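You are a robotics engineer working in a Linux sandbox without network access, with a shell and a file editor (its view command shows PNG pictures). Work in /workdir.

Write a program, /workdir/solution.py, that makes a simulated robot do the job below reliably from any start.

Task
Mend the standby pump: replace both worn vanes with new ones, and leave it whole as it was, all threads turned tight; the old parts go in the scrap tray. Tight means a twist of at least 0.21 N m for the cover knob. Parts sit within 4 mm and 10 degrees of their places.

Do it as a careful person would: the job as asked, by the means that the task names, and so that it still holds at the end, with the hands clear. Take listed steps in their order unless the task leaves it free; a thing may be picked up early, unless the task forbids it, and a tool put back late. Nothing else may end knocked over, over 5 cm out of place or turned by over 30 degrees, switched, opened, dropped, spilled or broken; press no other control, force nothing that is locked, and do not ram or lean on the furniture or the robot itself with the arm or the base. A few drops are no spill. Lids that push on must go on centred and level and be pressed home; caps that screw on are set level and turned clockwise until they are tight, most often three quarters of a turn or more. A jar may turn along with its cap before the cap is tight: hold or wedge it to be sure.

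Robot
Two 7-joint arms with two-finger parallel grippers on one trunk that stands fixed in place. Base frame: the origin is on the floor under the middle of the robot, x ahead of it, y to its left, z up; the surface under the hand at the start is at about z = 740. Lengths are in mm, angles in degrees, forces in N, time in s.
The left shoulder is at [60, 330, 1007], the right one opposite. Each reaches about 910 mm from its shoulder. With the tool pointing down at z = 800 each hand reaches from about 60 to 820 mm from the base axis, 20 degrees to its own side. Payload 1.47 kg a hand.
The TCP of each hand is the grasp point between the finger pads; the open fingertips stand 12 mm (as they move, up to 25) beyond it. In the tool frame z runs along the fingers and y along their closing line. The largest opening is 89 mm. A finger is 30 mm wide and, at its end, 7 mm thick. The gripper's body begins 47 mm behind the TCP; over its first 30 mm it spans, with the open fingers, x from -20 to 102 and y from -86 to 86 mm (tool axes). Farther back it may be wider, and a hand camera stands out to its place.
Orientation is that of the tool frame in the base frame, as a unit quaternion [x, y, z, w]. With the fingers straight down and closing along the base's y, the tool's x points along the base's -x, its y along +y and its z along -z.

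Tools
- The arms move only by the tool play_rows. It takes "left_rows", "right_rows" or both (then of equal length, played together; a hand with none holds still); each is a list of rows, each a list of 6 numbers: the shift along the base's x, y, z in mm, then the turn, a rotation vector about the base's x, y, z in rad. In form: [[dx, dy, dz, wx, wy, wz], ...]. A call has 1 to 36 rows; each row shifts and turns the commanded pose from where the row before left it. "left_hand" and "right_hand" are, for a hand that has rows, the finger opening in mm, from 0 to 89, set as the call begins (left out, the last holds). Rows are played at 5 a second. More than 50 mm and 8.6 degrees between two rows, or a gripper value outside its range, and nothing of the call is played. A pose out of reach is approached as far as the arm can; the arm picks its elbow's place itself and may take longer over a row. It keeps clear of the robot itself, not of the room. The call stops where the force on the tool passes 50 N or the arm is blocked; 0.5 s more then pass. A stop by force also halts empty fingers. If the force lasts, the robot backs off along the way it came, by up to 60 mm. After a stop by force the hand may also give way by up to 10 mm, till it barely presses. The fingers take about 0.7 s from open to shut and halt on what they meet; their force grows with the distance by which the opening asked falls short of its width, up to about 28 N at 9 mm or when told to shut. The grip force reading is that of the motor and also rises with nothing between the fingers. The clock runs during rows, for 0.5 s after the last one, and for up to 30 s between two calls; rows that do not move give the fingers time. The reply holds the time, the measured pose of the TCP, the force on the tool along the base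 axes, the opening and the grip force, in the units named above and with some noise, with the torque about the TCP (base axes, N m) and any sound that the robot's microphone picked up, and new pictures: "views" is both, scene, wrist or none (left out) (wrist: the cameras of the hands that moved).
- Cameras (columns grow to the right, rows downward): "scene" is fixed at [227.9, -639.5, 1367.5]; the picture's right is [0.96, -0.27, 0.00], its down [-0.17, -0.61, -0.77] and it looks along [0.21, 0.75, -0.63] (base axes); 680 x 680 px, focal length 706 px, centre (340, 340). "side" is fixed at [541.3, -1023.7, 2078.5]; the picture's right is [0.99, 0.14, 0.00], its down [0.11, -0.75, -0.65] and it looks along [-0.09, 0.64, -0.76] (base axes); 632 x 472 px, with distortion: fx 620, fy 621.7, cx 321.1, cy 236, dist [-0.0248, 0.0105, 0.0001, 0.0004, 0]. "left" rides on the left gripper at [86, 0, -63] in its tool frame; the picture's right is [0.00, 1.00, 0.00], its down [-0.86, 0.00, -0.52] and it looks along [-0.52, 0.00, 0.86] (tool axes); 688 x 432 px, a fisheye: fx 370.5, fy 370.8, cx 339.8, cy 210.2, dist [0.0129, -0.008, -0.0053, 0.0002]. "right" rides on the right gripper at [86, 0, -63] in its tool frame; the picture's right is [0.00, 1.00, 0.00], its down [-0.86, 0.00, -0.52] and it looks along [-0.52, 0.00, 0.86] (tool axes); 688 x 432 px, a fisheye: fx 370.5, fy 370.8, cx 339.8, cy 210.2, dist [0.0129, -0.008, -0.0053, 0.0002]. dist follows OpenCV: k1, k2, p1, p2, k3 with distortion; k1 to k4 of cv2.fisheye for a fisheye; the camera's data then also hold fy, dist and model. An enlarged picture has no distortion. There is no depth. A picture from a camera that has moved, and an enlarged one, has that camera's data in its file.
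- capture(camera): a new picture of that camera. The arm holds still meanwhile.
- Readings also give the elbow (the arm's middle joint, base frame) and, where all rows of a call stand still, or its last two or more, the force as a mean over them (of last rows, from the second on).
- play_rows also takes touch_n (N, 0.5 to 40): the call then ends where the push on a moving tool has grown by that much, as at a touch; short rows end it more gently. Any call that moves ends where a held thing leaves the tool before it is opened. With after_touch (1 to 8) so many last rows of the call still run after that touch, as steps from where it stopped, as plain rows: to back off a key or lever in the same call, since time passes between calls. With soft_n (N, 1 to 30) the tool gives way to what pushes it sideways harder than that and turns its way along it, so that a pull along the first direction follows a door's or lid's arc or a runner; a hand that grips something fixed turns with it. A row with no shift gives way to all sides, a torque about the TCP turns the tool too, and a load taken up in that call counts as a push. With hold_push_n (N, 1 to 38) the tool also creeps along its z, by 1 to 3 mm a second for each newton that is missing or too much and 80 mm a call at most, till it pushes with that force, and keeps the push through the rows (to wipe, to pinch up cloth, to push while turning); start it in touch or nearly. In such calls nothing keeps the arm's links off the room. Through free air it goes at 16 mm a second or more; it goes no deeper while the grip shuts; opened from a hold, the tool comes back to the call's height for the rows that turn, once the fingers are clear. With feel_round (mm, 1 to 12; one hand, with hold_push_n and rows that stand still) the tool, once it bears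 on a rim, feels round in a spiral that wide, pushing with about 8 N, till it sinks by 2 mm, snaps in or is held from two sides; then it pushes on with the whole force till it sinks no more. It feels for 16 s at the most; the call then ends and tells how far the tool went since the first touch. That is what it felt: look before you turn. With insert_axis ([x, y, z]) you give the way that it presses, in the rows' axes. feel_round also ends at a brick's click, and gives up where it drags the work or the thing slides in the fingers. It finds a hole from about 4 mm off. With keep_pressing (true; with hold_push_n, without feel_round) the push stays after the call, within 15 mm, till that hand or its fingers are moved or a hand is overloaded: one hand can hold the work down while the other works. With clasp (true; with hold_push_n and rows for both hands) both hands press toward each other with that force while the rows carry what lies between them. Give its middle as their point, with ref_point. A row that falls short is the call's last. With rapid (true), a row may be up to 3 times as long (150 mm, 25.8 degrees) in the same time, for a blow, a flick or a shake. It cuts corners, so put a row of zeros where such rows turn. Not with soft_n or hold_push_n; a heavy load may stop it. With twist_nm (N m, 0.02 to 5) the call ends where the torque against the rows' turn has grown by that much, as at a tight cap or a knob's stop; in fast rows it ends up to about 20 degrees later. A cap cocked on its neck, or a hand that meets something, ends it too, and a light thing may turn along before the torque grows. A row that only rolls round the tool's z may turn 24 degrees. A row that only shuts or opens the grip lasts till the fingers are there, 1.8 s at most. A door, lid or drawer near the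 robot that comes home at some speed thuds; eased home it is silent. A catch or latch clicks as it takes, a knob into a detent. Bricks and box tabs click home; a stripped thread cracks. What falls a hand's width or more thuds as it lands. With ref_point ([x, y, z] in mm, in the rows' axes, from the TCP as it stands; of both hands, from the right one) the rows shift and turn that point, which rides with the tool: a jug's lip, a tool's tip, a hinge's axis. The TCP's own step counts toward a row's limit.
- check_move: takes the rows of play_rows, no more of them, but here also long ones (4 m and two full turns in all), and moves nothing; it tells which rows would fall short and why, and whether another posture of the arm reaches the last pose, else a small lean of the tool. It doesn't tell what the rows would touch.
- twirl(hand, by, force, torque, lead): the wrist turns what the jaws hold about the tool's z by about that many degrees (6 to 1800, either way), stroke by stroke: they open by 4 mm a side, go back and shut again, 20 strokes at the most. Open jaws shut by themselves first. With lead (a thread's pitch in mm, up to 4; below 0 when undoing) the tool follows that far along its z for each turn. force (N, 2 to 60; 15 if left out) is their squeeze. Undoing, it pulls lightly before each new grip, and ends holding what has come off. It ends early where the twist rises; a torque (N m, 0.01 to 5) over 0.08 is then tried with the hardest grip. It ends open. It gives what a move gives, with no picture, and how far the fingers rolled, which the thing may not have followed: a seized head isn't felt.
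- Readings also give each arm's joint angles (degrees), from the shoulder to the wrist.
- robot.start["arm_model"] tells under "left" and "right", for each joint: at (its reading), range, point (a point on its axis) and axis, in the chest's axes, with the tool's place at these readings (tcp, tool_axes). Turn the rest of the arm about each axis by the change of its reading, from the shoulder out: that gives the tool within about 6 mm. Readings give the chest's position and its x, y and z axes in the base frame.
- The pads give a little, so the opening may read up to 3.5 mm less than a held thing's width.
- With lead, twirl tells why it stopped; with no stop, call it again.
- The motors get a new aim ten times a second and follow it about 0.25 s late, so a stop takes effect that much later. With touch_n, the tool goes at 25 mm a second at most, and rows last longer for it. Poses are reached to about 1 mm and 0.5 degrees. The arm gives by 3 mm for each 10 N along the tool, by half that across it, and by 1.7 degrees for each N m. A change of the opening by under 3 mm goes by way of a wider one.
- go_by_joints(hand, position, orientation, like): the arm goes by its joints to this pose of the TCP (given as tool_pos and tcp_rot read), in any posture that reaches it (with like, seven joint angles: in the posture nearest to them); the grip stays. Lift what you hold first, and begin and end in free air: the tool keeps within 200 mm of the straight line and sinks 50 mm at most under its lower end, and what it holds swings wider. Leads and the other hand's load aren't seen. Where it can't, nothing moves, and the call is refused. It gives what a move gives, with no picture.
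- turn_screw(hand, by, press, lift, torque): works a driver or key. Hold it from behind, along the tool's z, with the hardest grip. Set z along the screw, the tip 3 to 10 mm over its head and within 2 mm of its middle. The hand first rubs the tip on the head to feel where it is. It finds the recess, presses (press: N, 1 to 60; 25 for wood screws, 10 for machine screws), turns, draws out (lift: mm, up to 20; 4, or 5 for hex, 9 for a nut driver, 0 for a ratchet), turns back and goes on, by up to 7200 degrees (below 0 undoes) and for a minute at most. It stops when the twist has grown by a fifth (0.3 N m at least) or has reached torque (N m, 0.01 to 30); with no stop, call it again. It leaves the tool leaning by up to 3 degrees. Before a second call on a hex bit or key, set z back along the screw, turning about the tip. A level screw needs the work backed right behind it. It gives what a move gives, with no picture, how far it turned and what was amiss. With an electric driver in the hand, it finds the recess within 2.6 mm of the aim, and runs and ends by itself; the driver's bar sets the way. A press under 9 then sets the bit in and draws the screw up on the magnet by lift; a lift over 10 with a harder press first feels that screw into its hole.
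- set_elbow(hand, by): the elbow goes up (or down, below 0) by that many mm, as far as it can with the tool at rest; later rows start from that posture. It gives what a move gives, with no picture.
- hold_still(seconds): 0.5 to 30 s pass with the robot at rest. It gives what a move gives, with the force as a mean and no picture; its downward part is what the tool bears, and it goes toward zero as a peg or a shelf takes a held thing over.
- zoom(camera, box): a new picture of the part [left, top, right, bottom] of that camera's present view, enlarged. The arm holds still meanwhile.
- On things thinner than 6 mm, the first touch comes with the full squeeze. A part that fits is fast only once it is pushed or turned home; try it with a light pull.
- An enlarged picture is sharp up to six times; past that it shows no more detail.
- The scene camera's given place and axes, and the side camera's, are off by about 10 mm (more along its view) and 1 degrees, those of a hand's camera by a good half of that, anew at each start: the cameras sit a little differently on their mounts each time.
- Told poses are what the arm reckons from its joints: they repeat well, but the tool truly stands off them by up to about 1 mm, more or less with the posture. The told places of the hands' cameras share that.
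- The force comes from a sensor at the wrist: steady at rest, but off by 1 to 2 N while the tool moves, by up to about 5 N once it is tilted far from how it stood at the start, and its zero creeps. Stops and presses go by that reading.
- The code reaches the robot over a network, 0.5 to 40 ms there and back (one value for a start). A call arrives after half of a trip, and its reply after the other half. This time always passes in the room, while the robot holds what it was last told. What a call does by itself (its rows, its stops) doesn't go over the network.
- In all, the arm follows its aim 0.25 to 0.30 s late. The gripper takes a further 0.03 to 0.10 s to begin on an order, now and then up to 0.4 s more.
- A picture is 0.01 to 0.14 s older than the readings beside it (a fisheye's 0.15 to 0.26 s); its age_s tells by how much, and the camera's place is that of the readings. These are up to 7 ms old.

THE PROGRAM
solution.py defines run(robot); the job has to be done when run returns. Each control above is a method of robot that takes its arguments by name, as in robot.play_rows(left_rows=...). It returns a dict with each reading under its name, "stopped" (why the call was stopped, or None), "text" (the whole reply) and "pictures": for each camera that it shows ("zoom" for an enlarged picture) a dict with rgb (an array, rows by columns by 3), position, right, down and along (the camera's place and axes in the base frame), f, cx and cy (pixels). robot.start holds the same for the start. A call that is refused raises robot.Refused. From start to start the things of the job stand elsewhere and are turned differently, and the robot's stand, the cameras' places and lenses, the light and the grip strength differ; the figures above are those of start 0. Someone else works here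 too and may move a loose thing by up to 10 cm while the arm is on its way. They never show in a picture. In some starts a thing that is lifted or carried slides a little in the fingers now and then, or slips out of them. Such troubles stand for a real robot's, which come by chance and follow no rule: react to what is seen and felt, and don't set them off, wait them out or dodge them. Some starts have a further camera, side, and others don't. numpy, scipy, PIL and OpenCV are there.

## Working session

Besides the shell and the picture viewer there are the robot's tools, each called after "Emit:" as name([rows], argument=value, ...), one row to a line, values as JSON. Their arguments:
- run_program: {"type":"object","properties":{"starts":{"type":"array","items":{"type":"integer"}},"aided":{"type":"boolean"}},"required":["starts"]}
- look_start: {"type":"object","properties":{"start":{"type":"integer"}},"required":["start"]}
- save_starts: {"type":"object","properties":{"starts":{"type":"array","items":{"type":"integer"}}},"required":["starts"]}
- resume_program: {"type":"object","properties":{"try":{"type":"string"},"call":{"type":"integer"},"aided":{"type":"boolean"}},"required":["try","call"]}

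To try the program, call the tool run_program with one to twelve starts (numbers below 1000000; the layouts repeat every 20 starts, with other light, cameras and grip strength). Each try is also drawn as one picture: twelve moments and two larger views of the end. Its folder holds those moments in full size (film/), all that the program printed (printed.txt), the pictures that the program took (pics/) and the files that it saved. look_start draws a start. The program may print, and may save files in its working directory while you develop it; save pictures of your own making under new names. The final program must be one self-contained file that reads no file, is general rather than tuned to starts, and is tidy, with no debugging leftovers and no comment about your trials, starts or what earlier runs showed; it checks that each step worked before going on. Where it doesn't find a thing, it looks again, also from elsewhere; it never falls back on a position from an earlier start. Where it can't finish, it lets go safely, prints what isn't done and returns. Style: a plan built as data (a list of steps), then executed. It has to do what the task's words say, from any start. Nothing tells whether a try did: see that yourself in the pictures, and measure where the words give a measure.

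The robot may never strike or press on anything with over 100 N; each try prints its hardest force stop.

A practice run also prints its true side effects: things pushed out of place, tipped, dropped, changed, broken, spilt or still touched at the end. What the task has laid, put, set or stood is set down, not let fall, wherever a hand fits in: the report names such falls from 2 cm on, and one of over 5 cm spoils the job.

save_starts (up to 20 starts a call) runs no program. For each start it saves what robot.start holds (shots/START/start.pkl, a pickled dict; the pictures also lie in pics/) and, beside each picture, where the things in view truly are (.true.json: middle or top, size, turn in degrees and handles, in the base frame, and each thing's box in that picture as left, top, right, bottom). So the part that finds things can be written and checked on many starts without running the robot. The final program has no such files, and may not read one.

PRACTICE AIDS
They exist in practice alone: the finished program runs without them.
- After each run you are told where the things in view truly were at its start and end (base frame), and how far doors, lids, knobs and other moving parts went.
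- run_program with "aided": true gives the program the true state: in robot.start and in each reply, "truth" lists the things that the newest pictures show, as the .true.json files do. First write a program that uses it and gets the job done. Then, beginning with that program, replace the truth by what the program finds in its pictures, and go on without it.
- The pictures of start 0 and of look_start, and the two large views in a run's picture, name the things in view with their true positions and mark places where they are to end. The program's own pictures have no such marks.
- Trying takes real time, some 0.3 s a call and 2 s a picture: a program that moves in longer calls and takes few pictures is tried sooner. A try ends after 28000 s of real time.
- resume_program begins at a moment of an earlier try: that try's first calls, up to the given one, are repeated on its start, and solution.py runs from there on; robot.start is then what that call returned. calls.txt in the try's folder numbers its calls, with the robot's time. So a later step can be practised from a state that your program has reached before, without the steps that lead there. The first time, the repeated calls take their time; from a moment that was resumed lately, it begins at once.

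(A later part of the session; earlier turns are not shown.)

```bash
cd /workdir; cat src/00* src/10* src/20* src/25*
```

```text
import contextlib
import functools
import itertools
from collections import namedtuple

import cv2
import numpy as np
from numpy.linalg import inv, norm
from scipy import ndimage
from scipy.spatial.transform import Rotation
# ---------------------------------------------------------------- geometry (mm and degrees throughout)

UP = np.array([0.0, 0.0, 1.0])


def unit(v):
    return v / np.maximum(norm(v, axis=-1, keepdims=True), 1e-9)


def heading(degrees):
    return np.array([np.cos(np.radians(degrees)), np.sin(np.radians(degrees)), 0.0])


def bearing(v):
    return np.degrees(np.arctan2(v[1], v[0]))


def angle_between(a, b):
    return np.degrees(np.arccos(np.clip(unit(a) @ unit(b), -1, 1)))


def frame(place=(0, 0, 0), turn=(0, 0, 0)):
    """A pose as a 4 x 4 matrix, from a place and a rotation vector."""
    pose = np.eye(4)
    pose[:3, :3] = Rotation.from_rotvec(np.array(turn, float), degrees=True).as_matrix()
    pose[:3, 3] = place
    return pose


def spin(degrees):
    return frame(turn=(0, 0, degrees))


def place_of(pose):
    return pose[:3, 3].copy()


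def turn_of(pose):
    return Rotation.from_matrix(pose[:3, :3]).as_rotvec(degrees=True)


def carry(pose, points):
    return np.asarray(points, float) @ pose[:3, :3].T + pose[:3, 3]


def raised(pose, by):
    return frame(by * UP) @ pose


def swing_onto(a, b):
    """The shortest turn that takes the direction a to the direction b."""
    axis = np.cross(a, b)
    if norm(axis) < 1e-6:
        axis = np.cross(a, (0.6, 0.48, 0.64))
    return frame(turn=unit(axis) * angle_between(a, b))


class Solid:
    """A convex body between two rings of corners, with its faces and points along its edges."""

    def __init__(self, low, high):
        self.low, self.high = low, high
        self.corners = np.vstack([low, high])
        sides = unit(np.cross(np.roll(low, -1, 0) - low, high - low))
        top = unit(np.cross(low[1] - low[0], low[2] - low[1]))
        self.normals = np.vstack([sides, -top, top])
        self.offsets = np.sum(self.normals * np.vstack([low, low[0], high[0]]), 1)
        caps = np.broadcast_to(top, sides.shape)
        start, end = np.vstack([low, high, low]), np.vstack([np.roll(low, -1, 0), np.roll(high, -1, 0), high])
        counts = np.ceil(norm(end - start, axis=1) / 2.0).astype(int)
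        edge = np.repeat(np.arange(len(counts)), counts)
        along = np.concatenate([(np.arange(n) + 0.5) / n for n in counts])[:, None]
        self.points = start[edge] + along * (end - start)[edge]
        self.tangents = unit(end - start)[edge]
        self.faces = np.stack([np.vstack([sides] * 3), np.vstack([-caps, caps, np.roll(sides, 1, 0)])], 1)[edge]

    def moved(self, pose):
        return Solid(carry(pose, self.low), carry(pose, self.high))

    def span(self, origins, rays, shrink=0.0):
        """Where rays enter and leave the body, in multiples of their length."""
        room = self.offsets - shrink - origins @ self.normals.T
        rate = rays @ self.normals.T
        rate = np.where(np.abs(rate) < 1e-9, 1e-9, rate)
        steps = room / rate
        return np.where(rate < 0, steps, -np.inf).max(-1), np.where(rate > 0, steps, np.inf).min(-1)

    def depth(self, points):
        """How far inside the body points lie."""
        return (self.offsets - points @ self.normals.T).min(-1)

    def surface(self, spacing):
        """The points of a grid that lie just under the body's faces, and its corners."""
        ticks = [np.linspace(a, b, int((b - a) / spacing) + 2) for a, b in zip(self.corners.min(0), self.corners.max(0))]
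        grid = np.stack(np.meshgrid(*ticks), -1).reshape(-1, 3)
        depth = self.depth(grid)
        return np.vstack([grid[(depth > -0.01) & (depth < 0.8 * spacing)], self.corners])


def prism(ring, zs, taper=1.0):
    ring = np.array([[p[0], p[1], 0.0] for p in ring])
    return Solid(ring + zs[0] * UP, ring * taper + zs[1] * UP)


def box(xs, ys, zs):
    (x0, x1), (y0, y1) = sorted(xs), sorted(ys)
    return prism([(x0, y0), (x1, y0), (x1, y1), (x0, y1)], zs)


def arc(radius, start, end, count):
    return [radius * heading(a) for a in np.linspace(start, end, count)]


def drum(radius, zs, taper=1.0, sides=24):
    return prism(arc(radius, 0, 360, sides + 1)[:-1], zs, taper)


def rod(radius, xs, y, z, sides=12):
    return drum(radius, xs, sides=sides).moved(frame((0, y, z), (0, 90, 0)))


def skin(solids, spacing):
    return np.vstack([solid.surface(spacing) for solid in solids])


def first_hit(bodies, origins, rays):
    """How many of their lengths rays go before they meet one of the bodies, each a pair (solids, pose)."""
    nearest = np.full(np.broadcast_shapes(origins.shape, rays.shape)[:-1], np.inf)
    for solids, pose in bodies:
        local = (origins - place_of(pose)) @ pose[:3, :3], rays @ pose[:3, :3]
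        for solid in solids:
            enter, leave = solid.span(*local, 0.2)
            nearest = np.where((enter < leave) & (leave > 0), np.minimum(nearest, enter), nearest)
    return nearest


class Terrain:
    """The heights of the bench and of the bodies on it, on a grid of 1 mm round a centre."""

    HALF = 480

    def __init__(self, centre, bodies):
        self.corner, self.level = np.round(centre[:2]) - self.HALF, centre[2]
        self.heights = np.full((2 * self.HALF,) * 2, centre[2], np.float32)
        self.layers = {0: self.heights}
        for solids, pose in bodies:
            for solid in solids:
                rows, columns = self.cells(carry(pose, solid.corners))
                window = np.s_[rows.min():rows.max() + 1, columns.min():columns.max() + 1]
                feet = self.places(window, 0)
                enter, leave = solid.span((feet - place_of(pose)) @ pose[:3, :3], pose[2, :3])
                self.heights[window] = np.maximum(self.heights[window], np.where(enter < leave, leave, 0))

    def cells(self, points):
        index = np.clip(np.round(points[..., :2] - self.corner).astype(int), 0, 2 * self.HALF - 1)
        return index[..., 0], index[..., 1]

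    def places(self, window, z):
        rows, columns = np.mgrid[window]
        return np.stack([rows + self.corner[0], columns + self.corner[1], np.full(rows.shape, z)], -1)

    def under(self, points, margin=0):
        """The greatest height within the margin of each point; with a margin below 0, the least."""
        if margin not in self.layers:
            square = np.ones((2 * abs(margin) + 1,) * 2, np.uint8)
            self.layers[margin] = (cv2.dilate if margin > 0 else cv2.erode)(self.heights, square)
        return self.layers[margin][self.cells(points)]

    def gap(self, points, margin=0):
        """How far a body's points could sink before they touch."""
        return np.min(points[..., 2] - self.under(points, margin), -1)
# ---------------------------------------------------------------- shapes

BENCH_HEIGHT = 740
KNOB = [drum(12, (0, 4)), drum(8.3, (2, 33)), drum(15.8, (30.7, 42)), drum(15.8, (42, 44), 0.875)]
COVER = [drum(53, (0, 33), sides=48), drum(53, (33, 35), 0.965, 48), drum(14, (30, 62)),
         box((-13, 13), (-96, 96), (0, 12))]
VANE = [box((-14.5, 14.5), (-2.5, 2.5), (0, 44))]
ROTOR = [prism([(3.5, 3.5), *arc(26, 7.7, 82.3, 7)], (0, 44)).moved(spin(a)) for a in range(0, 360, 90)]
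SLOT_END = [box((-27.5, -15.5), (-3.5, 3.5), (0, 44))]
HOLDER = [box((-25, 25), (-60, 60), (0, 16))]
HOLDER_SHELL = [*(box((-25, 25), ys, (0, 16)) for ys in ((-60, -33.5), (-26.5, 26.5), (33.5, 60))),
                *(box((16 * s, 25 * s), (-60, 60), (0, 16)) for s in (1, -1))]
TRAY = [prism([p + (58 * x, 48 * y, 0) for k, (x, y) in enumerate([(1, 1), (-1, 1), (-1, -1), (1, -1)])
               for p in arc(6.5, 90 * k, 90 * k + 90, 3)], (0, 25))]
TRAY_ROOM, TRAY_FLOOR = box((-63, 63), (-53, 53), (-2, 24)), 4
TRAY_SHELL = [box((-65, 65), (-55, 55), (0, TRAY_FLOOR)),
              *(box((60 * s, 65 * s), (-55, 55), (0, 25)) for s in (1, -1)),
              *(box((-65, 65), (50 * s, 55 * s), (0, 25)) for s in (1, -1))]

# The pump's frame lies on the bench under the middle of its bore, with x toward the motor.
STUD_SPAN, STUD_TOP, RIM, EAR_TOP, BORE_FLOOR, BORE_RADIUS = 164, 89, 50, 62, 33, 44
STUD_PLACES = [(0, STUD_SPAN / 2, 0), (0, -STUD_SPAN / 2, 0)]
ROTOR_PLACE = np.array([0, -5, BORE_FLOOR])
PLATE = [box((-72, 202), (-107, 107), (0, 8))]
STUDS = [drum(4, (RIM, STUD_TOP), sides=12).moved(frame(place)) for place in STUD_PLACES]
PUMP = [*PLATE, *STUDS, drum(53, (8, BORE_FLOOR)),
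        *(prism([*arc(53, a, a + 30, 4), *arc(BORE_RADIUS + 1, a + 30, a, 2)], (BORE_FLOOR, RIM)) for a in range(0, 360, 30)),
        *(box((-13, 13), (48 * s, 96 * s), (8, RIM)) for s in (1, -1)),
        box((48, 80), (-30, 30), (8, 44)), rod(42, (72, 200), 0, 50, 16), rod(7, (-68, -45), 24, 26), rod(7, (-68, -45), -24, 26)]
KEEP_OUT = [box((225, 470), (-470, 470), (0, 260))]

HOLDER_SLOTS = [(0, -30, 0), (0, 30, 0)]
THREAD_PITCH, THREAD_LENGTH = 1.25, 7.5


def fingertip(opening):
    """How far the fingertips stand beyond the TCP."""
    return np.interp(opening, (0, 15, 30, 40, 60, 89), (24.4, 25.1, 24.9, 24.0, 21.1, 12.1))


@functools.lru_cache(None)
def fingers(opening):
    half, tip = opening / 2, fingertip(opening)
    pieces = [(15, 0, 7, -42, 0), (9, 0, 14, -50, -9), (12, -3, 22, -62, -42), (9, -half, min(54, 92 - half), -100, -58)]
    return [box((-x, x), (s * (half + inner), s * (half + outer)), (tip + back, tip + front))
            for s in (1, -1) for x, inner, outer, back, front in pieces]


@functools.lru_cache(None)
def skin_of_fingers(opening):
    return skin(fingers(opening), 4)


@functools.lru_cache(None)
def hand_points(opening):
    body = [box((-28, 28), (-56, 56), (-85, -48)), box((-60, 42), (-56, 56), (-200, -85)),
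            box((60, 115), (-20, 20), (-110, -58)), box((-70, 70), (-70, 70), (-290, -200))]
    return np.vstack([skin_of_fingers(opening), skin(body[:3], 8), skin(body[3:], 20)])
# ---------------------------------------------------------------- kinds of things

# Ranges of log(red / green), log(blue / green) and log(green), each less that of the bench top.
Colour = namedtuple("Colour", "low high fade")
BENCH = Colour((-0.05, -0.07, -0.8), (0.05, 0.07, 0.7), (0.04, 0.05, 0.2))
RED = Colour((0.9, -0.35, -3), (3, 0.2, 1), (0.45, 0.12, 1))
VIOLET = Colour((0.13, -0.06, -0.7), (0.2, 0.03, 0.8), (0.05, 0.04, 0.3))
BLACK = Colour((0.05, -0.35, -4), (0.35, 0.05, -1.2), (0.15, 0.15, 0.5))
BROWN = Colour((0.5, -0.62, -1.4), (0.72, -0.42, 0.4), (0.09, 0.12, 0.4))
WOOD = Colour((0.34, -0.6, -0.9), (0.46, -0.44, 0.5), (0.1, 0.15, 0.4))
YELLOW = Colour((0.2, -4, -0.9), (0.5, -0.8, 1.2), (0.15, 0.22, 0.4))

DOWN = frame(turn=(0, 180, 0))
Grip = namedtuple("Grip", "pose width cost")


class Kind:
    """A shape and its colour.

    twins are the turns that leave its look unchanged. stances are the directions that point up when
    it rests, each with the cost of leaving it so. grips are the tool's poses in its frame for working
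    with it; failing those, its handle may be pinched along one of the closings."""

    def __init__(self, solids, colour, twins=(spin(0), spin(180)), stances=((UP, 0),), grips=(), handle=None,
                 closings=(), shell=None):
        self.solids, self.shell, self.colour, self.twins = solids, shell or solids, colour, twins
        self.stances, self.grips, self.handle, self.closings = stances, grips, handle, closings
        self.tumbles = bool(grips)
        self.skin = skin(solids, 4)
        self.middle = (self.skin.min(0) + self.skin.max(0)) / 2
        self.size = 2 * norm(self.skin - self.middle, axis=1).max()

    def resting(self, up, place, yaw):
        """Its pose with the given direction up, its middle over the place and its lowest point level with it."""
        pose = spin(yaw) @ swing_onto(up, UP) @ frame(-self.middle)
        return frame(place - carry(pose, self.skin)[:, 2].min() * UP) @ pose


def vane_kind(colour):
    twins = [flip @ spin(a) for flip in (frame(), frame((0, 0, 44), (180, 0, 0))) for a in (0, 180)]
    grips = [Grip(twin @ frame((offset, 0, 49), (0, 0, yaw)) @ DOWN, 5, 2 * yaw + 30 * (offset - 12))
             for twin in twins for offset in (12, 19) for yaw in (0, 180)]
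    stances = [(s * np.eye(3)[axis], cost) for axis, cost in ((2, 0), (1, 900), (0, 1200)) for s in (1, -1)]
    return Kind(VANE, colour, twins, stances, grips, VANE[0], list(np.eye(3)))


ROUND = [heading(a) for a in range(0, 360, 15)]
KNOB_GRIP = 52
KNOB_KIND = Kind(KNOB, RED, [spin(a) for a in range(0, 360, 15)],
                 [(UP, 0), *((unit(d - 0.125 * UP), 900) for d in ROUND), (-UP, 3000)],
                 [Grip(frame(KNOB_GRIP * UP, a * UP) @ DOWN, 31.6, 0) for a in range(0, 360, 15)], KNOB[2], ROUND[:12])
COVER_KIND = Kind(COVER, VIOLET, grips=[Grip(frame(66 * UP, a * UP) @ DOWN, 28, 0) for a in (0, 180)],
                  handle=drum(14, (38, 62)), closings=ROUND[:12])
NEW_VANE, WORN_VANE = vane_kind(BLACK), vane_kind(BROWN)
HOLDER_KIND, TRAY_KIND = Kind(HOLDER, WOOD, shell=HOLDER_SHELL), Kind(TRAY, YELLOW, shell=TRAY_SHELL)
ROTOR_KIND, FULL_ROTOR, SLOT_END_KIND = (Kind(solids, None) for solids in (ROTOR, [drum(BORE_RADIUS, (0, 44))], SLOT_END))
```

```bash
cd /workdir; cat src/30* 
```

```text
# ---------------------------------------------------------------- pictures

SURE, LIKELY, FAINT = 0.68, 0.42, 0.25


class View:
    """A picture with its camera.

    mount corrects the camera's told pose, bench is the bench top's colour in this camera,
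    and own lists the bodies that ride with the camera."""

    def __init__(self, picture, mount=np.eye(4), bench=None, own=()):
        self.picture, self.mount, self.bench, self.own, self.maps = picture, mount, bench, list(own), {}
        self.rgb = cv2.GaussianBlur(picture["rgb"].astype(np.float32), (0, 0), 0.8)
        self.told = frame(picture["position"])
        axes = np.array([picture["right"], picture["down"], picture["along"]]).T
        self.told[:3, :3] = Rotation.from_matrix(axes).as_matrix()
        self.focal = np.array([picture["f"], picture.get("fy", picture["f"])])
        self.centre = np.array([picture["cx"], picture["cy"]]) - 0.5
        self.size = np.array(self.rgb.shape[1::-1])

    @property
    def pose(self):
        return self.told @ self.mount

    @property
    def eye(self):
        return place_of(self.pose)

    def spread(self, angle):
        """The distance from the picture's centre, in focal lengths, of rays at this angle to the axis."""
        k = self.picture.get("dist", [0.0] * 4)
        if self.picture.get("model") == "fisheye":
            angle = np.minimum(angle, 1.5)
            return angle * np.polyval([*k[3::-1], 1], angle ** 2)
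        slope = np.tan(np.minimum(angle, 1.3))
        return slope * np.polyval([k[1], k[0], 1], np.minimum(slope ** 2, 1))

    def project(self, points):
        local = carry(inv(self.pose), points)
        off = np.hypot(local[..., 0], local[..., 1]) + 1e-9
        scale = self.spread(np.arctan2(off, local[..., 2])) / off
        return local[..., :2] * scale[..., None] * self.focal + self.centre

    def rays(self, pixels):
        flat = (np.asarray(pixels, float) - self.centre) / self.focal
        angles = np.linspace(0, 1.3, 600)
        angle = np.interp(norm(flat, axis=-1, keepdims=True), self.spread(angles), angles)
        return np.concatenate([unit(flat) * np.sin(angle), np.cos(angle)], -1) @ self.pose[:3, :3].T

    def on_level(self, pixels, z):
        rays = self.rays(pixels)
        return self.eye + rays * (z - self.eye[2]) / np.minimum(rays[..., 2:], -1e-3)

    def pixels_per_mm(self, point):
        return self.focal[0] / norm(point - self.eye)

    def shows(self, pixels, margin=3):
        return np.all((pixels >= margin) & (pixels < self.size - 1 - margin), -1)

    def sees(self, points, bodies=()):
        """Which points lie in the picture and are covered neither by the bodies nor by the hand."""
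        return self.shows(self.project(points)) & (first_hit([*bodies, *self.own], points, self.eye - points) > 1)

    def likeness(self, colour):
        """How like the colour each pixel is, from 0 to 1."""
        if colour not in self.maps:
            red, green, blue = np.log((self.rgb + 2) / (self.bench + 2)).transpose(2, 0, 1)
            tones = np.stack([red - green, blue - green, green], -1)
            beyond = np.maximum(np.maximum(colour.low - tones, tones - colour.high), 0) / colour.fade
            self.maps[colour] = np.exp(-np.sum(beyond ** 2, -1)).astype(np.float32)
        return self.maps[colour]


def sample(image, pixels):
    """The image's values at pixels given in an array of any shape."""
    flat = pixels.astype(np.float32).reshape(-1, 2)
    grid = np.resize(flat, (len(flat) // 512 + 1, 512, 2))
    values = cv2.remap(image, grid, None, cv2.INTER_LINEAR, borderMode=cv2.BORDER_REPLICATE)
    return values.reshape(-1, *image.shape[2:])[:len(flat)].reshape(pixels.shape[:-1] + image.shape[2:])


def outline(view, solids, pose, blockers=(), creases=False):
    """The visible points on a body's edges, in its own frame, with their pixels and outward normals."""
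    points, tangents, faces = (np.vstack([getattr(s, k) for s in solids]) for k in ("points", "tangents", "faces"))
    facing = np.einsum("nij,nj->ni", faces, carry(inv(pose), view.eye) - points) > 0
    keep = facing[:, 0] != facing[:, 1]
    if creases:
        keep |= facing.all(1) & (np.sum(faces[:, 0] * faces[:, 1], 1) < 0.5)
    keep[keep] = view.sees(carry(pose, points[keep]), [(solids, pose), *blockers])
    points, tangents, faces = points[keep], tangents[keep], faces[keep]
    pixels = view.project(carry(pose, points))
    along = unit(view.project(carry(pose, points + 0.1 * tangents)) - pixels)
    normals = np.stack([along[:, 1], -along[:, 0]], 1)
    outward = view.project(carry(pose, points + 0.1 * faces.sum(1))) - pixels
    return points, pixels, normals * np.where(np.sum(normals * outward, 1, keepdims=True) < 0, -1, 1)


def find_edges(view, pixels, normals, reach, colour=None):
    """How far along each normal the picture's edge lies, in pixels, and how much each finding counts.

    With a colour, edges count fully only where that colour ends."""
    steps = np.arange(-np.ceil(reach) - 3, np.ceil(reach) + 3.01, 0.5)
    side = np.stack([-normals[:, 1], normals[:, 0]], 1)
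    lines = [pixels[:, None] + steps[:, None] * normals[:, None] + k * side[:, None] for k in (-1.5, 0, 1.5)]
    rgb = sample(view.rgb, np.array(lines)).mean(0)
    slope = norm(rgb[:, 2:] - rgb[:, :-2], axis=-1) / (rgb[:, 1:-1].mean(2) + rgb.mean((1, 2))[:, None] + 30) * 2
    before, slope, after, steps = slope[:, 4:-6], slope[:, 5:-5], slope[:, 6:-4], steps[6:-6]
    belief = 1.0 * ((slope >= before) & (slope > after))
    if colour:
        like = sample(view.likeness(colour), np.array(lines)).mean(0)
        belief *= np.clip(0.15 + 3 * (like[:, :-12] - like[:, 12:]), 0.05, 1)
    best = np.arange(len(pixels)), np.argmax(belief * np.sqrt(slope) * np.exp(-0.7 * (steps / reach) ** 2), 1)
    bend = np.maximum(2 * slope[best] - before[best] - after[best], 1e-6)
    offsets = steps[best[1]] + np.clip(0.25 * (after[best] - before[best]) / bend, -0.25, 0.25)
    return offsets, belief[best] * np.clip((slope[best] - 0.015) / 0.05, 0, 1)


Piece = namedtuple("Piece", "solids pose colour creases", defaults=(None, False))
Fit = namedtuple("Fit", "pose support")


def fit_edges(views, pieces, pose, spreads, reaches, blockers=(), mount_spreads=()):
    """Moves a body, and with mount_spreads the views' mount too, till its edges lie on the pictures'.

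    The spreads tell how far the given pose may be off along and about its own axes. Edges are sought
    within each of the reaches in turn. The support is the share of the edge that the pictures bear out."""
    start_mount = views[0].mount
    scales = np.array([*spreads, *mount_spreads], float)
    change = np.zeros(len(scales))

    def posed(x):
        x = x * scales
        if mount_spreads:
            for view in views:
                view.mount = start_mount @ frame(x[6:9], x[9:])
        return pose @ frame(x[:3], x[3:6])

    def misses(x):
        body = posed(x)
        return np.concatenate([np.sum((view.project(carry(body, points)) - targets) * normals, 1)
                               for view, points, targets, normals, _ in found])

    support = 0.0
    for reach in reaches:
        body, found = posed(change), []
        for view, piece in itertools.product(views, pieces):
            others = [(p.solids, body @ p.pose) for p in pieces if p is not piece]
            points, pixels, normals = outline(view, piece.solids, body @ piece.pose, [*others, *blockers], piece.creases)
            if len(points):
                scale = view.pixels_per_mm(place_of(body @ piece.pose))
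                offsets, weights = find_edges(view, pixels, normals, max(reach * scale, 2), piece.colour)
                targets = pixels + offsets[:, None] * normals
                found.append((view, carry(piece.pose, points), targets, normals / scale, weights))
        if not found:
            return Fit(body, 0.0)
        trust = np.concatenate([f[-1] for f in found])
        miss = misses(change)
        slopes = np.array([misses(change + 1e-3 * e) - miss for e in np.eye(len(change))]).T / 1e-3
        step = np.zeros(len(change))
        for width in (0.6, 0.4, 0.3, 0.3, 0.3):
            weights = trust / (1 + ((miss + slopes @ step) / (width * reach)) ** 2) ** 2
            normal = slopes.T @ (slopes * weights[:, None]) + np.eye(len(change))
            step = -np.linalg.solve(normal, slopes.T @ (weights * miss) + change)
        change = change + step
        support = float(np.mean(trust * (np.abs(misses(change)) < 0.9)))
    return Fit(posed(change), support)


def knob_pairs(view, height):
    """Rough poses of the pump, from pairs of red patches that stand as far apart as its studs."""
    red = view.rgb[..., 1:].max(-1) < 0.7 * view.rgb[..., 0] - 4
    count, _, stats, centres = cv2.connectedComponentsWithStats(red.astype(np.uint8))
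    places = view.on_level(centres, height + STUD_TOP)
    areas = stats[:, cv2.CC_STAT_AREA] / np.array([view.pixels_per_mm(place) for place in places]) ** 2
    for a, b in itertools.combinations([places[i] for i in range(1, count) if 400 < areas[i] < 2000], 2):
        if abs(norm(a - b) - STUD_SPAN) < 20:
            yield frame((a + b) / 2 - STUD_TOP * UP, (0, 0, bearing(a - b) % 180 - 90))


class Window:
    """A coarse square of a view round a place: how like a colour each cell is, and how far off the known things are."""

    CELLS = 48

    def __init__(self, view, place, width, colour, bodies, level):
        self.eye, self.axes = view.eye, swing_onto(UP, unit(place - view.eye))[:3, :3]
        self.step = width / self.CELLS / norm(place - view.eye)
        ticks = (np.arange(self.CELLS) + 0.5 - self.CELLS / 2) * self.step
        rays = np.array([(a, b, 1) for a in ticks for b in ticks]) @ self.axes.T
        pixels = view.project(self.eye + rays)
        in_sight = view.shows(pixels) & np.isinf(first_hit(view.own, self.eye, rays))
        bench = (level - self.eye[2]) / np.minimum(rays[:, 2], -1e-3)
        self.depth = in_sight * np.minimum(first_hit(bodies, self.eye, rays), bench)
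        self.likeness = in_sight * sample(view.likeness(colour), pixels)

    def gain(self, points):
        """For each set of points, by how many cells of the colour it covers more than of other colours."""
        local = (points - self.eye) @ self.axes
        index = np.clip(local[..., :2] / local[..., 2:] / self.step + self.CELLS / 2, 0, self.CELLS - 1).astype(int)
        cells = index[..., 0] * self.CELLS + index[..., 1]
        covered = np.zeros((len(points), self.CELLS ** 2 + 1), np.float32)
        covered[np.arange(len(points))[:, None], np.where(local[..., 2] < self.depth[cells] + 1, cells, -1)] = 1
        return covered[:, :-1] @ (self.likeness - 0.4)


def patches(kind, views, bodies, terrain, centre, radius, count=5):
    """Places within the radius where the views show a patch of a kind's colour and of about its size."""
    ticks = np.arange(-radius, radius, 5.0)
    grid = np.stack(np.meshgrid(centre[0] + ticks, centre[1] + ticks, 0), -1)[:, :, 0]
    grid[..., 2] = terrain.under(grid, 2)
    points = np.stack([grid + rise * kind.middle[2] * UP for rise in (0.2, 0.8, 1.5)])
    total, seen = 0, 0
    for view in views:
        scale = kind.size * view.pixels_per_mm(centre)
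        like = cv2.resize(view.likeness(kind.colour), None, fx=0.25, fy=0.25, interpolation=cv2.INTER_AREA)
        patchy = cv2.GaussianBlur(like, (0, 0), 0.025 * scale) - cv2.GaussianBlur(like, (0, 0), 0.12 * scale)
        sight = view.sees(points[1] + 8 * UP, bodies) & view.shows(view.project(points))
        total, seen = total + sight * sample(patchy, view.project(points) / 4 - 0.4), seen + sight
    merit = total / (seen + 0.7) * (grid[..., 2] < terrain.level + 150)
    peaks = (merit == ndimage.maximum_filter(merit, (5, *[int(kind.size / 7)] * 2))) & (merit > 0.05)
    return points[peaks][np.argsort(-merit[peaks])][:count]


def bare_bench(views, terrain):
    """Which cells of a terrain the views show to be bare bench top."""
    ground = terrain.places(np.s_[0:2 * terrain.HALF:4, 0:2 * terrain.HALF:4], terrain.level)
    votes, seen = 0, 1
    for view in views:
        pixels = view.project(ground)
        shown = view.shows(pixels)
        votes, seen = votes + shown * (sample(view.likeness(BENCH), pixels) > 0.3), seen + shown
    labels, _ = ndimage.label(ndimage.binary_opening(ndimage.median_filter(votes > 0.3 * seen, 3), iterations=2))
    return np.kron(labels == np.bincount(labels[labels > 0]).argmax(), np.ones((4, 4), bool))


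def best_cover(kind, views, bodies, terrain, place, random):
    """The pose near a place in which a kind's outline best covers its colour in the views."""
    windows = [Window(view, place, 2 * kind.size, kind.colour, bodies, terrain.level) for view in views]
    body = (skin(kind.solids, kind.size / 27) - kind.middle) * 0.95
    rests = Rotation.from_matrix([swing_onto(up, UP)[:3, :3] for up, _ in kind.stances])
    turns = Rotation.from_rotvec(random.uniform(0, 360, (700, 1)) * UP, degrees=True) * rests[random.integers(len(rests), size=700)]
    places = np.tile(place, (700, 1))
    for step in range(11):
        noise = 0.74 ** step
        lean = kind.tumbles * (random.random((len(places), 1)) < 0.5) * (1 - UP)
        turns = Rotation.from_rotvec(random.normal(0, 35 * noise, places.shape) * (lean + UP), degrees=True) * turns
        places = places + random.normal(0, kind.size / 7 * noise, places.shape)
        points = places[:, None] + body @ turns.as_matrix().transpose(0, 2, 1)
        sink = terrain.gap(points, -1) - 0.5
        sink = np.where(random.random(len(sink)) < 0.5 * kind.tumbles, np.maximum(sink, 0), sink)
        places, points = places - sink[:, None] * UP, points - sink[:, None, None] * UP
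        order = np.argsort(-sum(window.gain(points) for window in windows))
        best = frame(places[order[0]], turns[order[0]].as_rotvec(degrees=True))
        chosen = np.repeat(order[:30], 8)
        places, turns = places[chosen], turns[chosen]
    return best @ frame(-kind.middle)


def refit(kind, pose, views, bodies, spreads, reaches=(5, 3, 1.5, 1), axes=None):
    """Fits a part's edges; the spreads are along and about the given axes, else level ones through its middle."""
    axes = frame(carry(pose, kind.middle)) if axes is None else axes
    piece = Piece(kind.solids, inv(axes) @ pose, kind.colour)
    fit = fit_edges(views, [piece], axes, spreads, reaches, bodies)
    return Fit(fit.pose @ piece.pose, fit.support)


def polish(kind, pose, views, bodies, terrain):
    """Fits a part's edges freely, and then as lying flat on what is under it if the pictures allow that."""
    reaches = (0.05 * kind.size + 3, 4, 2.5, 1.5, 1)
    if not kind.tumbles:
        return refit(kind, raised(pose, terrain.level - pose[2, 3]), views, bodies, (6, 6, 0.1, 0.01, 0.01, 10), reaches)
    fit = refit(kind, pose, views, bodies, (6, 6, 5, 10, 10, 10), reaches)
    up = fit.pose[2, :3]
    nearest = min((stance for stance, _ in kind.stances), key=lambda stance: angle_between(stance, up))
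    if angle_between(nearest, up) < 12:
        middle = frame(carry(fit.pose, kind.middle))
        level = middle @ swing_onto(fit.pose[:3, :3] @ nearest, UP) @ inv(middle) @ fit.pose
        gap = terrain.gap(carry(level, kind.skin), -2)
        level = refit(kind, raised(level, -gap * (abs(gap) < 4)), views, bodies, (3, 3, 0.3, 0.01, 0.01, 5), (3, 1.5, 1))
        if level.support > fit.support - 0.05:
            return level
    return fit


def buried(kind, pose, bodies, level):
    """Whether a part in this pose would be sunk in the bench, or have its handle inside one of the bodies."""
    points = carry(pose, kind.handle.surface(4))
    depths = [solid.depth(carry(inv(at), points)).max() for solids, at in bodies for solid in solids]
    return max(*depths, level - carry(pose, kind.skin)[:, 2].min()) > 3.5


def search(kind, views, bodies, terrain, centre, radius):
    """Fits of a kind of part within the radius of a centre, the likeliest places first."""
    random = np.random.default_rng(0)
    for place in patches(kind, views, bodies, terrain, centre, radius):
        near = [view for view in views if view.shows(view.project(place))]
        for _ in range(2):
            fit = polish(kind, best_cover(kind, near, bodies, terrain, place, random), near, bodies, terrain)
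            if not (kind.tumbles and buried(kind, fit.pose, bodies, terrain.level)):
                yield fit


def best_of(fits):
    """The first sure one of the fits, or else the best; a later one has to be clearly better."""
    best = Fit(None, -1.0)
    for fit in fits:
        if fit.support > best.support + 0.04:
            best = fit
        if best.support > SURE:
            break
    return best
```

```bash
cd /workdir; cat src/40* src/50*
```

```text
# ---------------------------------------------------------------- arms

class Trouble(Exception):
    """A step has not worked; it may be tried again."""


class Dropped(Trouble):
    """What the hand held has left it."""


CARRY_GAP = 11


def tool(place, yaw, swing=(0, 0)):
    """The pose of a tool that points down, is swung about x and y and then turned by the yaw."""
    return frame(place, (0, 0, yaw)) @ frame(turn=(*swing, 0)) @ DOWN


def coordinates(pose, near):
    """A tool's place, yaw and swing as six numbers, with the yaw within half a turn of the given one."""
    _, _, z, w = Rotation.from_matrix((pose @ DOWN)[:3, :3]).as_quat()
    yaw = near + (np.degrees(2 * np.arctan2(z, w)) - near + 180) % 360 - 180
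    return np.array([*place_of(pose), yaw, *turn_of(spin(-yaw) @ pose @ DOWN)[:2]])


def pose_at(state):
    return tool(state[:3], state[3], state[4:])


def paced(states, shift, turn):
    """States along a polyline, none further from the one before than the shift and the turn."""
    steps = np.diff(states, axis=0)
    costs = np.maximum(norm(steps[:, :3], axis=1) / shift, (abs(steps[:, 3]) + norm(steps[:, 4:], axis=1)) / turn)
    clock = np.r_[0, np.cumsum(costs)]
    ticks = np.linspace(0, clock[-1], int(clock[-1]) + 2)
    return np.stack([np.interp(ticks, clock, column) for column in np.transpose(states)], 1)


def rows_through(states):
    poses = [pose_at(state) for state in states]
    return [np.r_[place_of(b) - place_of(a), np.radians(turn_of(b @ inv(a)))].tolist() for a, b in zip(poses, poses[1:])]


class Arm:
    """One arm with its hand and camera. While it holds a part, that part's pose rides with the tool."""

    def __init__(self, robot, side):
        self.robot, self.side, self.readings = robot, side, dict(robot.start)
        self.sign = 1 if side == "left" else -1
        self.mid_yaw, self.shoulder = 150 * self.sign, np.array([60, 330 * self.sign])
        self.mount, self.bench = np.eye(4), None
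        self.load, self.hold, self.width, self.aimed = None, None, 0.0, self.state
        self.first_pose, self.first_view, self.first_views = self.pose, View(robot.start["pictures"][side]), []
        self.home = np.array([280, 470 * self.sign, self.place[2]])

    def read(self, name):
        return np.array(self.readings[f"{self.side}_{name}"], float)

    @property
    def place(self):
        return self.read("tool_pos")

    @property
    def pose(self):
        return frame(self.place, Rotation.from_quat(self.read("tcp_rot")).as_rotvec(degrees=True))

    @property
    def opening(self):
        return int(round(float(self.read("opening"))))

    @property
    def state(self):
        return coordinates(self.pose, self.mid_yaw + self.sign * self.read("joint angles")[6])

    def aim(self, pose):
        """The state to aim for to get to a pose: by a small turn if one will do, else within the wrist's range."""
        near = coordinates(pose, self.aimed[3])
        return near if abs(near[3] - self.aimed[3]) < 10 else coordinates(pose, self.mid_yaw)

    def distance_to(self, places):
        return norm(places[..., :2] - self.shoulder, axis=-1)

    def strain(self, poses):
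        """How awkward tool poses are; infinite where the wrist cannot take them or the tool leans too far."""
        turn = poses @ DOWN
        yaw = np.degrees(np.arctan2(turn[..., 1, 0] - turn[..., 0, 1], turn[..., 0, 0] + turn[..., 1, 1]))
        twist = abs((yaw - self.mid_yaw + 180) % 360 - 180)
        lean = np.degrees(np.arccos(np.clip(turn[..., 2, 2], -1, 1)))
        able = (twist < 162) & (lean < 62) & (self.distance_to(poses[..., :3, 3]) < 790)
        return np.where(able, 0.3 * twist + 0.06 * lean ** 2, np.inf)

    def take(self, part, width):
        """Notes that the fingers have closed on a part of this width."""
        self.load, self.hold, self.width = part, inv(self.pose) @ part.pose, width

    def call(self, control, **arguments):
        """Runs a control and returns why it stopped, if it did.

        The arm follows its aim in small jumps, so a small miss corrects the reckoned aim only in part."""
        reply = getattr(self.robot, control)(**arguments)
        self.readings.update(reply)
        miss = self.state - self.aimed
        self.aimed = self.aimed + miss * np.clip(abs(miss) / np.repeat((1.2, 0.9), 3), 0.2, 1)
        stopped = reply["stopped"] or ""
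        if self.load:
            part = self.load
            part.pose = self.pose @ self.hold
            if self.opening < 0.6 * self.width or "left the tool" in stopped:
                self.load, part.known = None, False
                raise Dropped(f"the {part.name} slipped out of the {self.side} hand")
        return stopped

    def play(self, states, opening=None, **options):
        if opening is not None:
            options[f"{self.side}_hand"] = opening
        for first in range(0, len(states) - 1, 36):
            stretch = states[first:first + 37]
            self.aimed = stretch[-1]
            stopped = self.call("play_rows", **{f"{self.side}_rows": rows_through(stretch)}, **options)
            if stopped:
                return stopped
        return ""

    def set_opening(self, opening):
        self.play([self.aimed] * 5, opening)

    def follow(self, states, speed, **options):
        states = paced(states, speed / 5, 8)
        return self.play([*states, states[-1], states[-1]], **options)

    def move(self, pose, speed=60, **options):
        return self.follow([self.aimed, self.aim(pose)], speed, **options)

    def shift(self, by, speed=30):
        return self.move(frame(by) @ pose_at(self.aimed), speed)

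    def feel(self, pose, force, speed=15):
        """Moves toward a pose till the tool meets something; tells whether it did."""
        return bool(self.move(pose, speed, touch_n=force))

    def points(self, opening=None):
        """Points on the hand and its load, in the tool's frame."""
        points = [hand_points(self.opening)] + [hand_points(opening or self.opening)] * bool(opening)
        return np.vstack(points + ([carry(self.hold, self.load.kind.skin)] if self.load else []))

    def reaches(self, *poses):
        states = paced([self.state, *map(self.aim, poses)], 300, 60)
        try:
            return "short" not in self.robot.check_move(**{f"{self.side}_rows": rows_through(states)})["text"]
        except self.robot.Refused:
            return False

    def travel(self, goal, terrain, opening=None):
        """Goes to a pose over whatever stands between; a load is carried low and slowly."""
        points = self.points(opening)
        margin, speed = (CARRY_GAP, 80) if self.load else (30, 170)
        start, end = self.aimed, self.aim(goal)
        path = paced([start, np.r_[end[:2], start[2], end[3:]]], 5, 3)
        needed = np.array([s[2] + margin - terrain.gap(carry(pose_at(s), points), margin) for s in path])
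        if not self.load:
            needed = np.maximum(needed, np.linspace(start[2], end[2], len(path)))
        needed = np.r_[start[2], np.maximum(needed[:-1], needed[1:]), end[2]]
        levels = np.minimum(np.maximum.accumulate(needed), np.maximum.accumulate(needed[::-1])[::-1])
        states = np.repeat(path, 2, 0)
        states[:, 2] = np.repeat(levels, 2)[1:-1]
        stopped = self.follow(states, speed, opening=opening)
        if stopped:
            raise Trouble(f"the {self.side} arm was stopped on its way: {stopped}")

    @property
    def parked(self):
        return norm(self.place - self.home) < 20

    def unwind(self, terrain):
        """Brings the elbow back over the arm if it has wandered to the side, which costs reach."""
        joints = self.read("joint angles").tolist()
        if abs(joints[2]) > 40 and not (self.load or self.parked):
            self.shift(max(70 - terrain.gap(carry(self.pose, self.points()), 50), 0) * UP, 100)
            like = [-self.sign * float(bearing(self.place[:2] - self.shoulder)), 0, 0, joints[3], 0, *joints[5:]]
            with contextlib.suppress(self.robot.Refused):
                self.call("go_by_joints", hand=self.side, position=self.place.tolist(),
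                          orientation=self.read("tcp_rot").tolist(), like=like)

    def viewpoint(self, target, yaw, pitch, distance):
        """The tool's pose from which the camera sees the target a little above the picture's middle."""
        camera = tool((0, 0, 0), yaw, (0, pitch)) @ inv(self.first_pose) @ self.first_view.told
        return tool(target - carry(camera, distance * unit(np.array([0, -0.1, 1]))), yaw, (0, pitch))

    def look(self, points=None):
        """A picture from the hand's camera; given points, an enlarged one that shows them."""
        box_ = None if points is None else self.framing(points)
        if box_:
            reply = self.robot.zoom(camera=self.side, box=box_)
        else:
            reply = self.robot.capture(camera=self.side)
        return View(next(iter(reply["pictures"].values())), self.mount, self.bench, [(fingers(self.opening), self.pose)])

    def framing(self, points):
        """The square of the camera's picture that holds the points, or None if they need all of it."""
        lens = self.first_view
        lens.mount = self.mount
        pixels = np.clip(lens.project(carry(self.first_pose @ inv(self.pose), points)), 0, lens.size)
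        side = max(np.ptp(pixels, axis=0).max() + 70, 200)
        if side > lens.size.min():
            return None
        corner = np.clip((pixels.min(0) + pixels.max(0) - side) / 2, 0, lens.size - side)
        return [int(v) for v in (*corner, *(corner + side))]
# ---------------------------------------------------------------- what is on the bench

# Places in the pump's frame from over which the whole bench is seen.
TOUR = [(0, 0, 0), (-110, 170, 0), (-110, -170, 0), (90, 220, 0), (70, -230, 0), (-40, 300, 0), (-30, -360, 0)]


class Part:
    """A thing on the bench. Its seats are poses in which it is sunk into, or over, another thing."""

    def __init__(self, name, kind, seats=()):
        self.name, self.kind, self.seats = name, kind, list(seats)
        self.pose, self.known = (self.seats[0], True) if self.seats else (None, False)

    @property
    def middle(self):
        return carry(self.pose, self.kind.middle)

    @property
    def points(self):
        return carry(self.pose, self.kind.skin)

    def found(self, pose):
        """Notes where it is; of the poses that look alike, the one nearest to the last is kept."""
        if self.pose is not None:
            pose = min((pose @ twin for twin in self.kind.twins), key=lambda p: norm(turn_of(inv(self.pose) @ p)))
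        self.pose, self.known = pose, True

    def astray(self, pose):
        """How far it stands out of the room that it would fill in the pose."""
        points = carry(inv(pose), self.points)
        return -np.max([solid.depth(points) for solid in self.kind.solids], 0).min()

    def note_seat(self):
        """If it sits in its first seat, moves its seats to where it has just been seen."""
        if self.seats and self.astray(self.seats[0]) < 3:
            seat = self.seats[0]
            seen = frame((*self.pose[:2, 3], seat[2, 3]), turn_of(self.pose @ inv(seat)) * UP)
            self.seats = [seen @ frame(-place_of(seat)) @ other for other in self.seats]


class Bench:
    """The pump, the parts round it, and the two arms that look at them."""

    def __init__(self, robot):
        self.robot = robot
        self.left, self.right = self.arms = [Arm(robot, side) for side in ("left", "right")]
        self.pump, self.parts, self.bare = frame((450, 0, BENCH_HEIGHT)), {}, None

    def add(self, name, kind, seats=()):
        self.parts[name] = Part(name, kind, seats)
        return self.parts[name]

    def other(self, arm):
        return self.right if arm is self.left else self.left

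    def holder_of(self, part):
        return next((arm for arm in self.arms if arm.load is part), None)

    def bodies(self, *without):
        return [(PUMP, self.pump), *((part.kind.shell, part.pose) for part in self.parts.values()
                                     if part.known and part not in without and not self.holder_of(part))]

    def terrain(self, *without):
        return Terrain(place_of(self.pump), [(KEEP_OUT, self.pump), *self.bodies(*without)])

    def unwind(self):
        terrain = self.terrain()
        for arm in self.arms:
            arm.unwind(terrain)

    def park(self, arm):
        if not arm.parked:
            arm.travel(tool(arm.home, arm.state[3]), self.terrain())

    def use(self, arm):
        """Gets the other arm out of this one's way."""
        self.unwind()
        self.park(self.other(arm))
        return arm

    def views_of(self, place, distance, points=None):
        """Pictures of a place from up to three sides, enlarged to the points if these are given."""
        terrain, views = self.terrain(), []
        nearest = sorted(self.arms, key=lambda arm: arm.distance_to(place) - 250 * (not arm.parked))
        for arm in [arm for arm in self.arms if arm.load] or sorted(nearest, key=lambda arm: arm.distance_to(place) > 620):
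            self.use(arm)
            sweep = 1 if arm.state[3] < arm.mid_yaw else -1
            for twist in (-115, 0, 115, 58, -58):
                poses = (arm.viewpoint(place, arm.mid_yaw + sweep * twist, -8, distance + more) for more in range(0, 200, 25))
                pose = next((p for p in poses if terrain.gap(carry(p, arm.points()), 20) > 25), None)
                if len(views) < 3 and pose is not None and arm.reaches(pose):
                    arm.travel(pose, terrain)
                    views.append(arm.look(points))
            if views:
                break
        return views

    def side_views(self, arm, points):
        """A picture of an arm's load from the other hand, as nearly along the closing line as that hand gets; or none."""
        other, terrain = self.other(arm), self.terrain()
        for way in sorted(-arm.sign * np.arange(60, 121, 15), key=lambda a: -abs(heading(a) @ arm.pose[:3, 1])):
            pose = other.viewpoint(arm.load.middle, way + 180, -25, 370)
            if terrain.gap(carry(pose, other.points()), 20) > 25 and other.reaches(pose):
                other.travel(pose, terrain)
                view = other.look(points)
                view.own.append((fingers(arm.opening), arm.pose))
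                self.park(other)
                return [view]
        return []

    def best_fit(self, part, views, guesses, centre, radius):
        """Where the views show a part: at one of the guesses or within the radius, but not in the place of its like."""
        if not views:
            return best_of([])
        bodies, terrain = self.bodies(part), self.terrain(part)
        others = [other for other in self.parts.values() if other.known and other.kind is part.kind and other is not part]
        fits = itertools.chain((polish(part.kind, pose, views, bodies, terrain) for pose in guesses),
                               search(part.kind, views, bodies, terrain, centre, radius))
        return best_of(fit for fit in fits if all(other.astray(fit.pose) > 4 for other in others))

    def examine(self, part, pose):
        """Looks closely at where a part seems to be, and notes its pose if it is there."""
        middle = carry(pose, part.kind.middle)
        views = self.views_of(middle, 130 + 0.7 * part.kind.size, carry(pose, part.kind.skin))
        fit = self.best_fit(part, views, [pose], middle, 20)
        if fit.support > LIKELY:
            part.found(fit.pose)
        return fit.support > LIKELY

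    def seek(self, part, views, centre, radius):
        """Looks for a part in the views, first where it is likely to be; tells whether it was found."""
        guesses = [pose for pose in (part.pose, *part.seats) if pose is not None and norm(place_of(pose) - centre) < radius]
        fit = self.best_fit(part, views, guesses, centre, radius)
        return fit.support > FAINT and self.examine(part, fit.pose)

    def locate(self, part):
        """Finds a part: near where it was last, or else anywhere on the bench."""
        part.known = False
        last = place_of(self.pump) if part.pose is None else part.middle
        tour = sorted(carry(self.pump, TOUR), key=lambda place: norm(place - last))
        for centre, distance, radius in [(last, 210, 140), *((place, 300, 200) for place in tour)]:
            centre = np.array([*centre[:2], min(centre[2], self.terrain().under(centre, 10) + 15)])
            if self.seek(part, self.views_of(centre, distance), centre, radius):
                return
        raise Trouble(f"the {part.name} was not found")

    def confirm(self, part, view, spreads=(3, 3, 0.4, 0.7, 0.7, 4)):
        """Checks in one picture that a part is where it should be, and corrects its pose."""
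        fit = refit(part.kind, part.pose, [view], self.bodies(part), spreads)
        part.known = fit.support > LIKELY
        if part.known:
            part.pose = fit.pose
        return part.known

    def free_ground(self, part):
        """The terrain, with a wall on all that is not bare bench."""
        terrain = self.terrain(part)
        terrain.heights += 100 * ~self.bare
        return terrain

    def rule_out(self, points):
        """Notes that the bench is not bare under the points."""
        self.bare[self.terrain().cells(points)] = False
```

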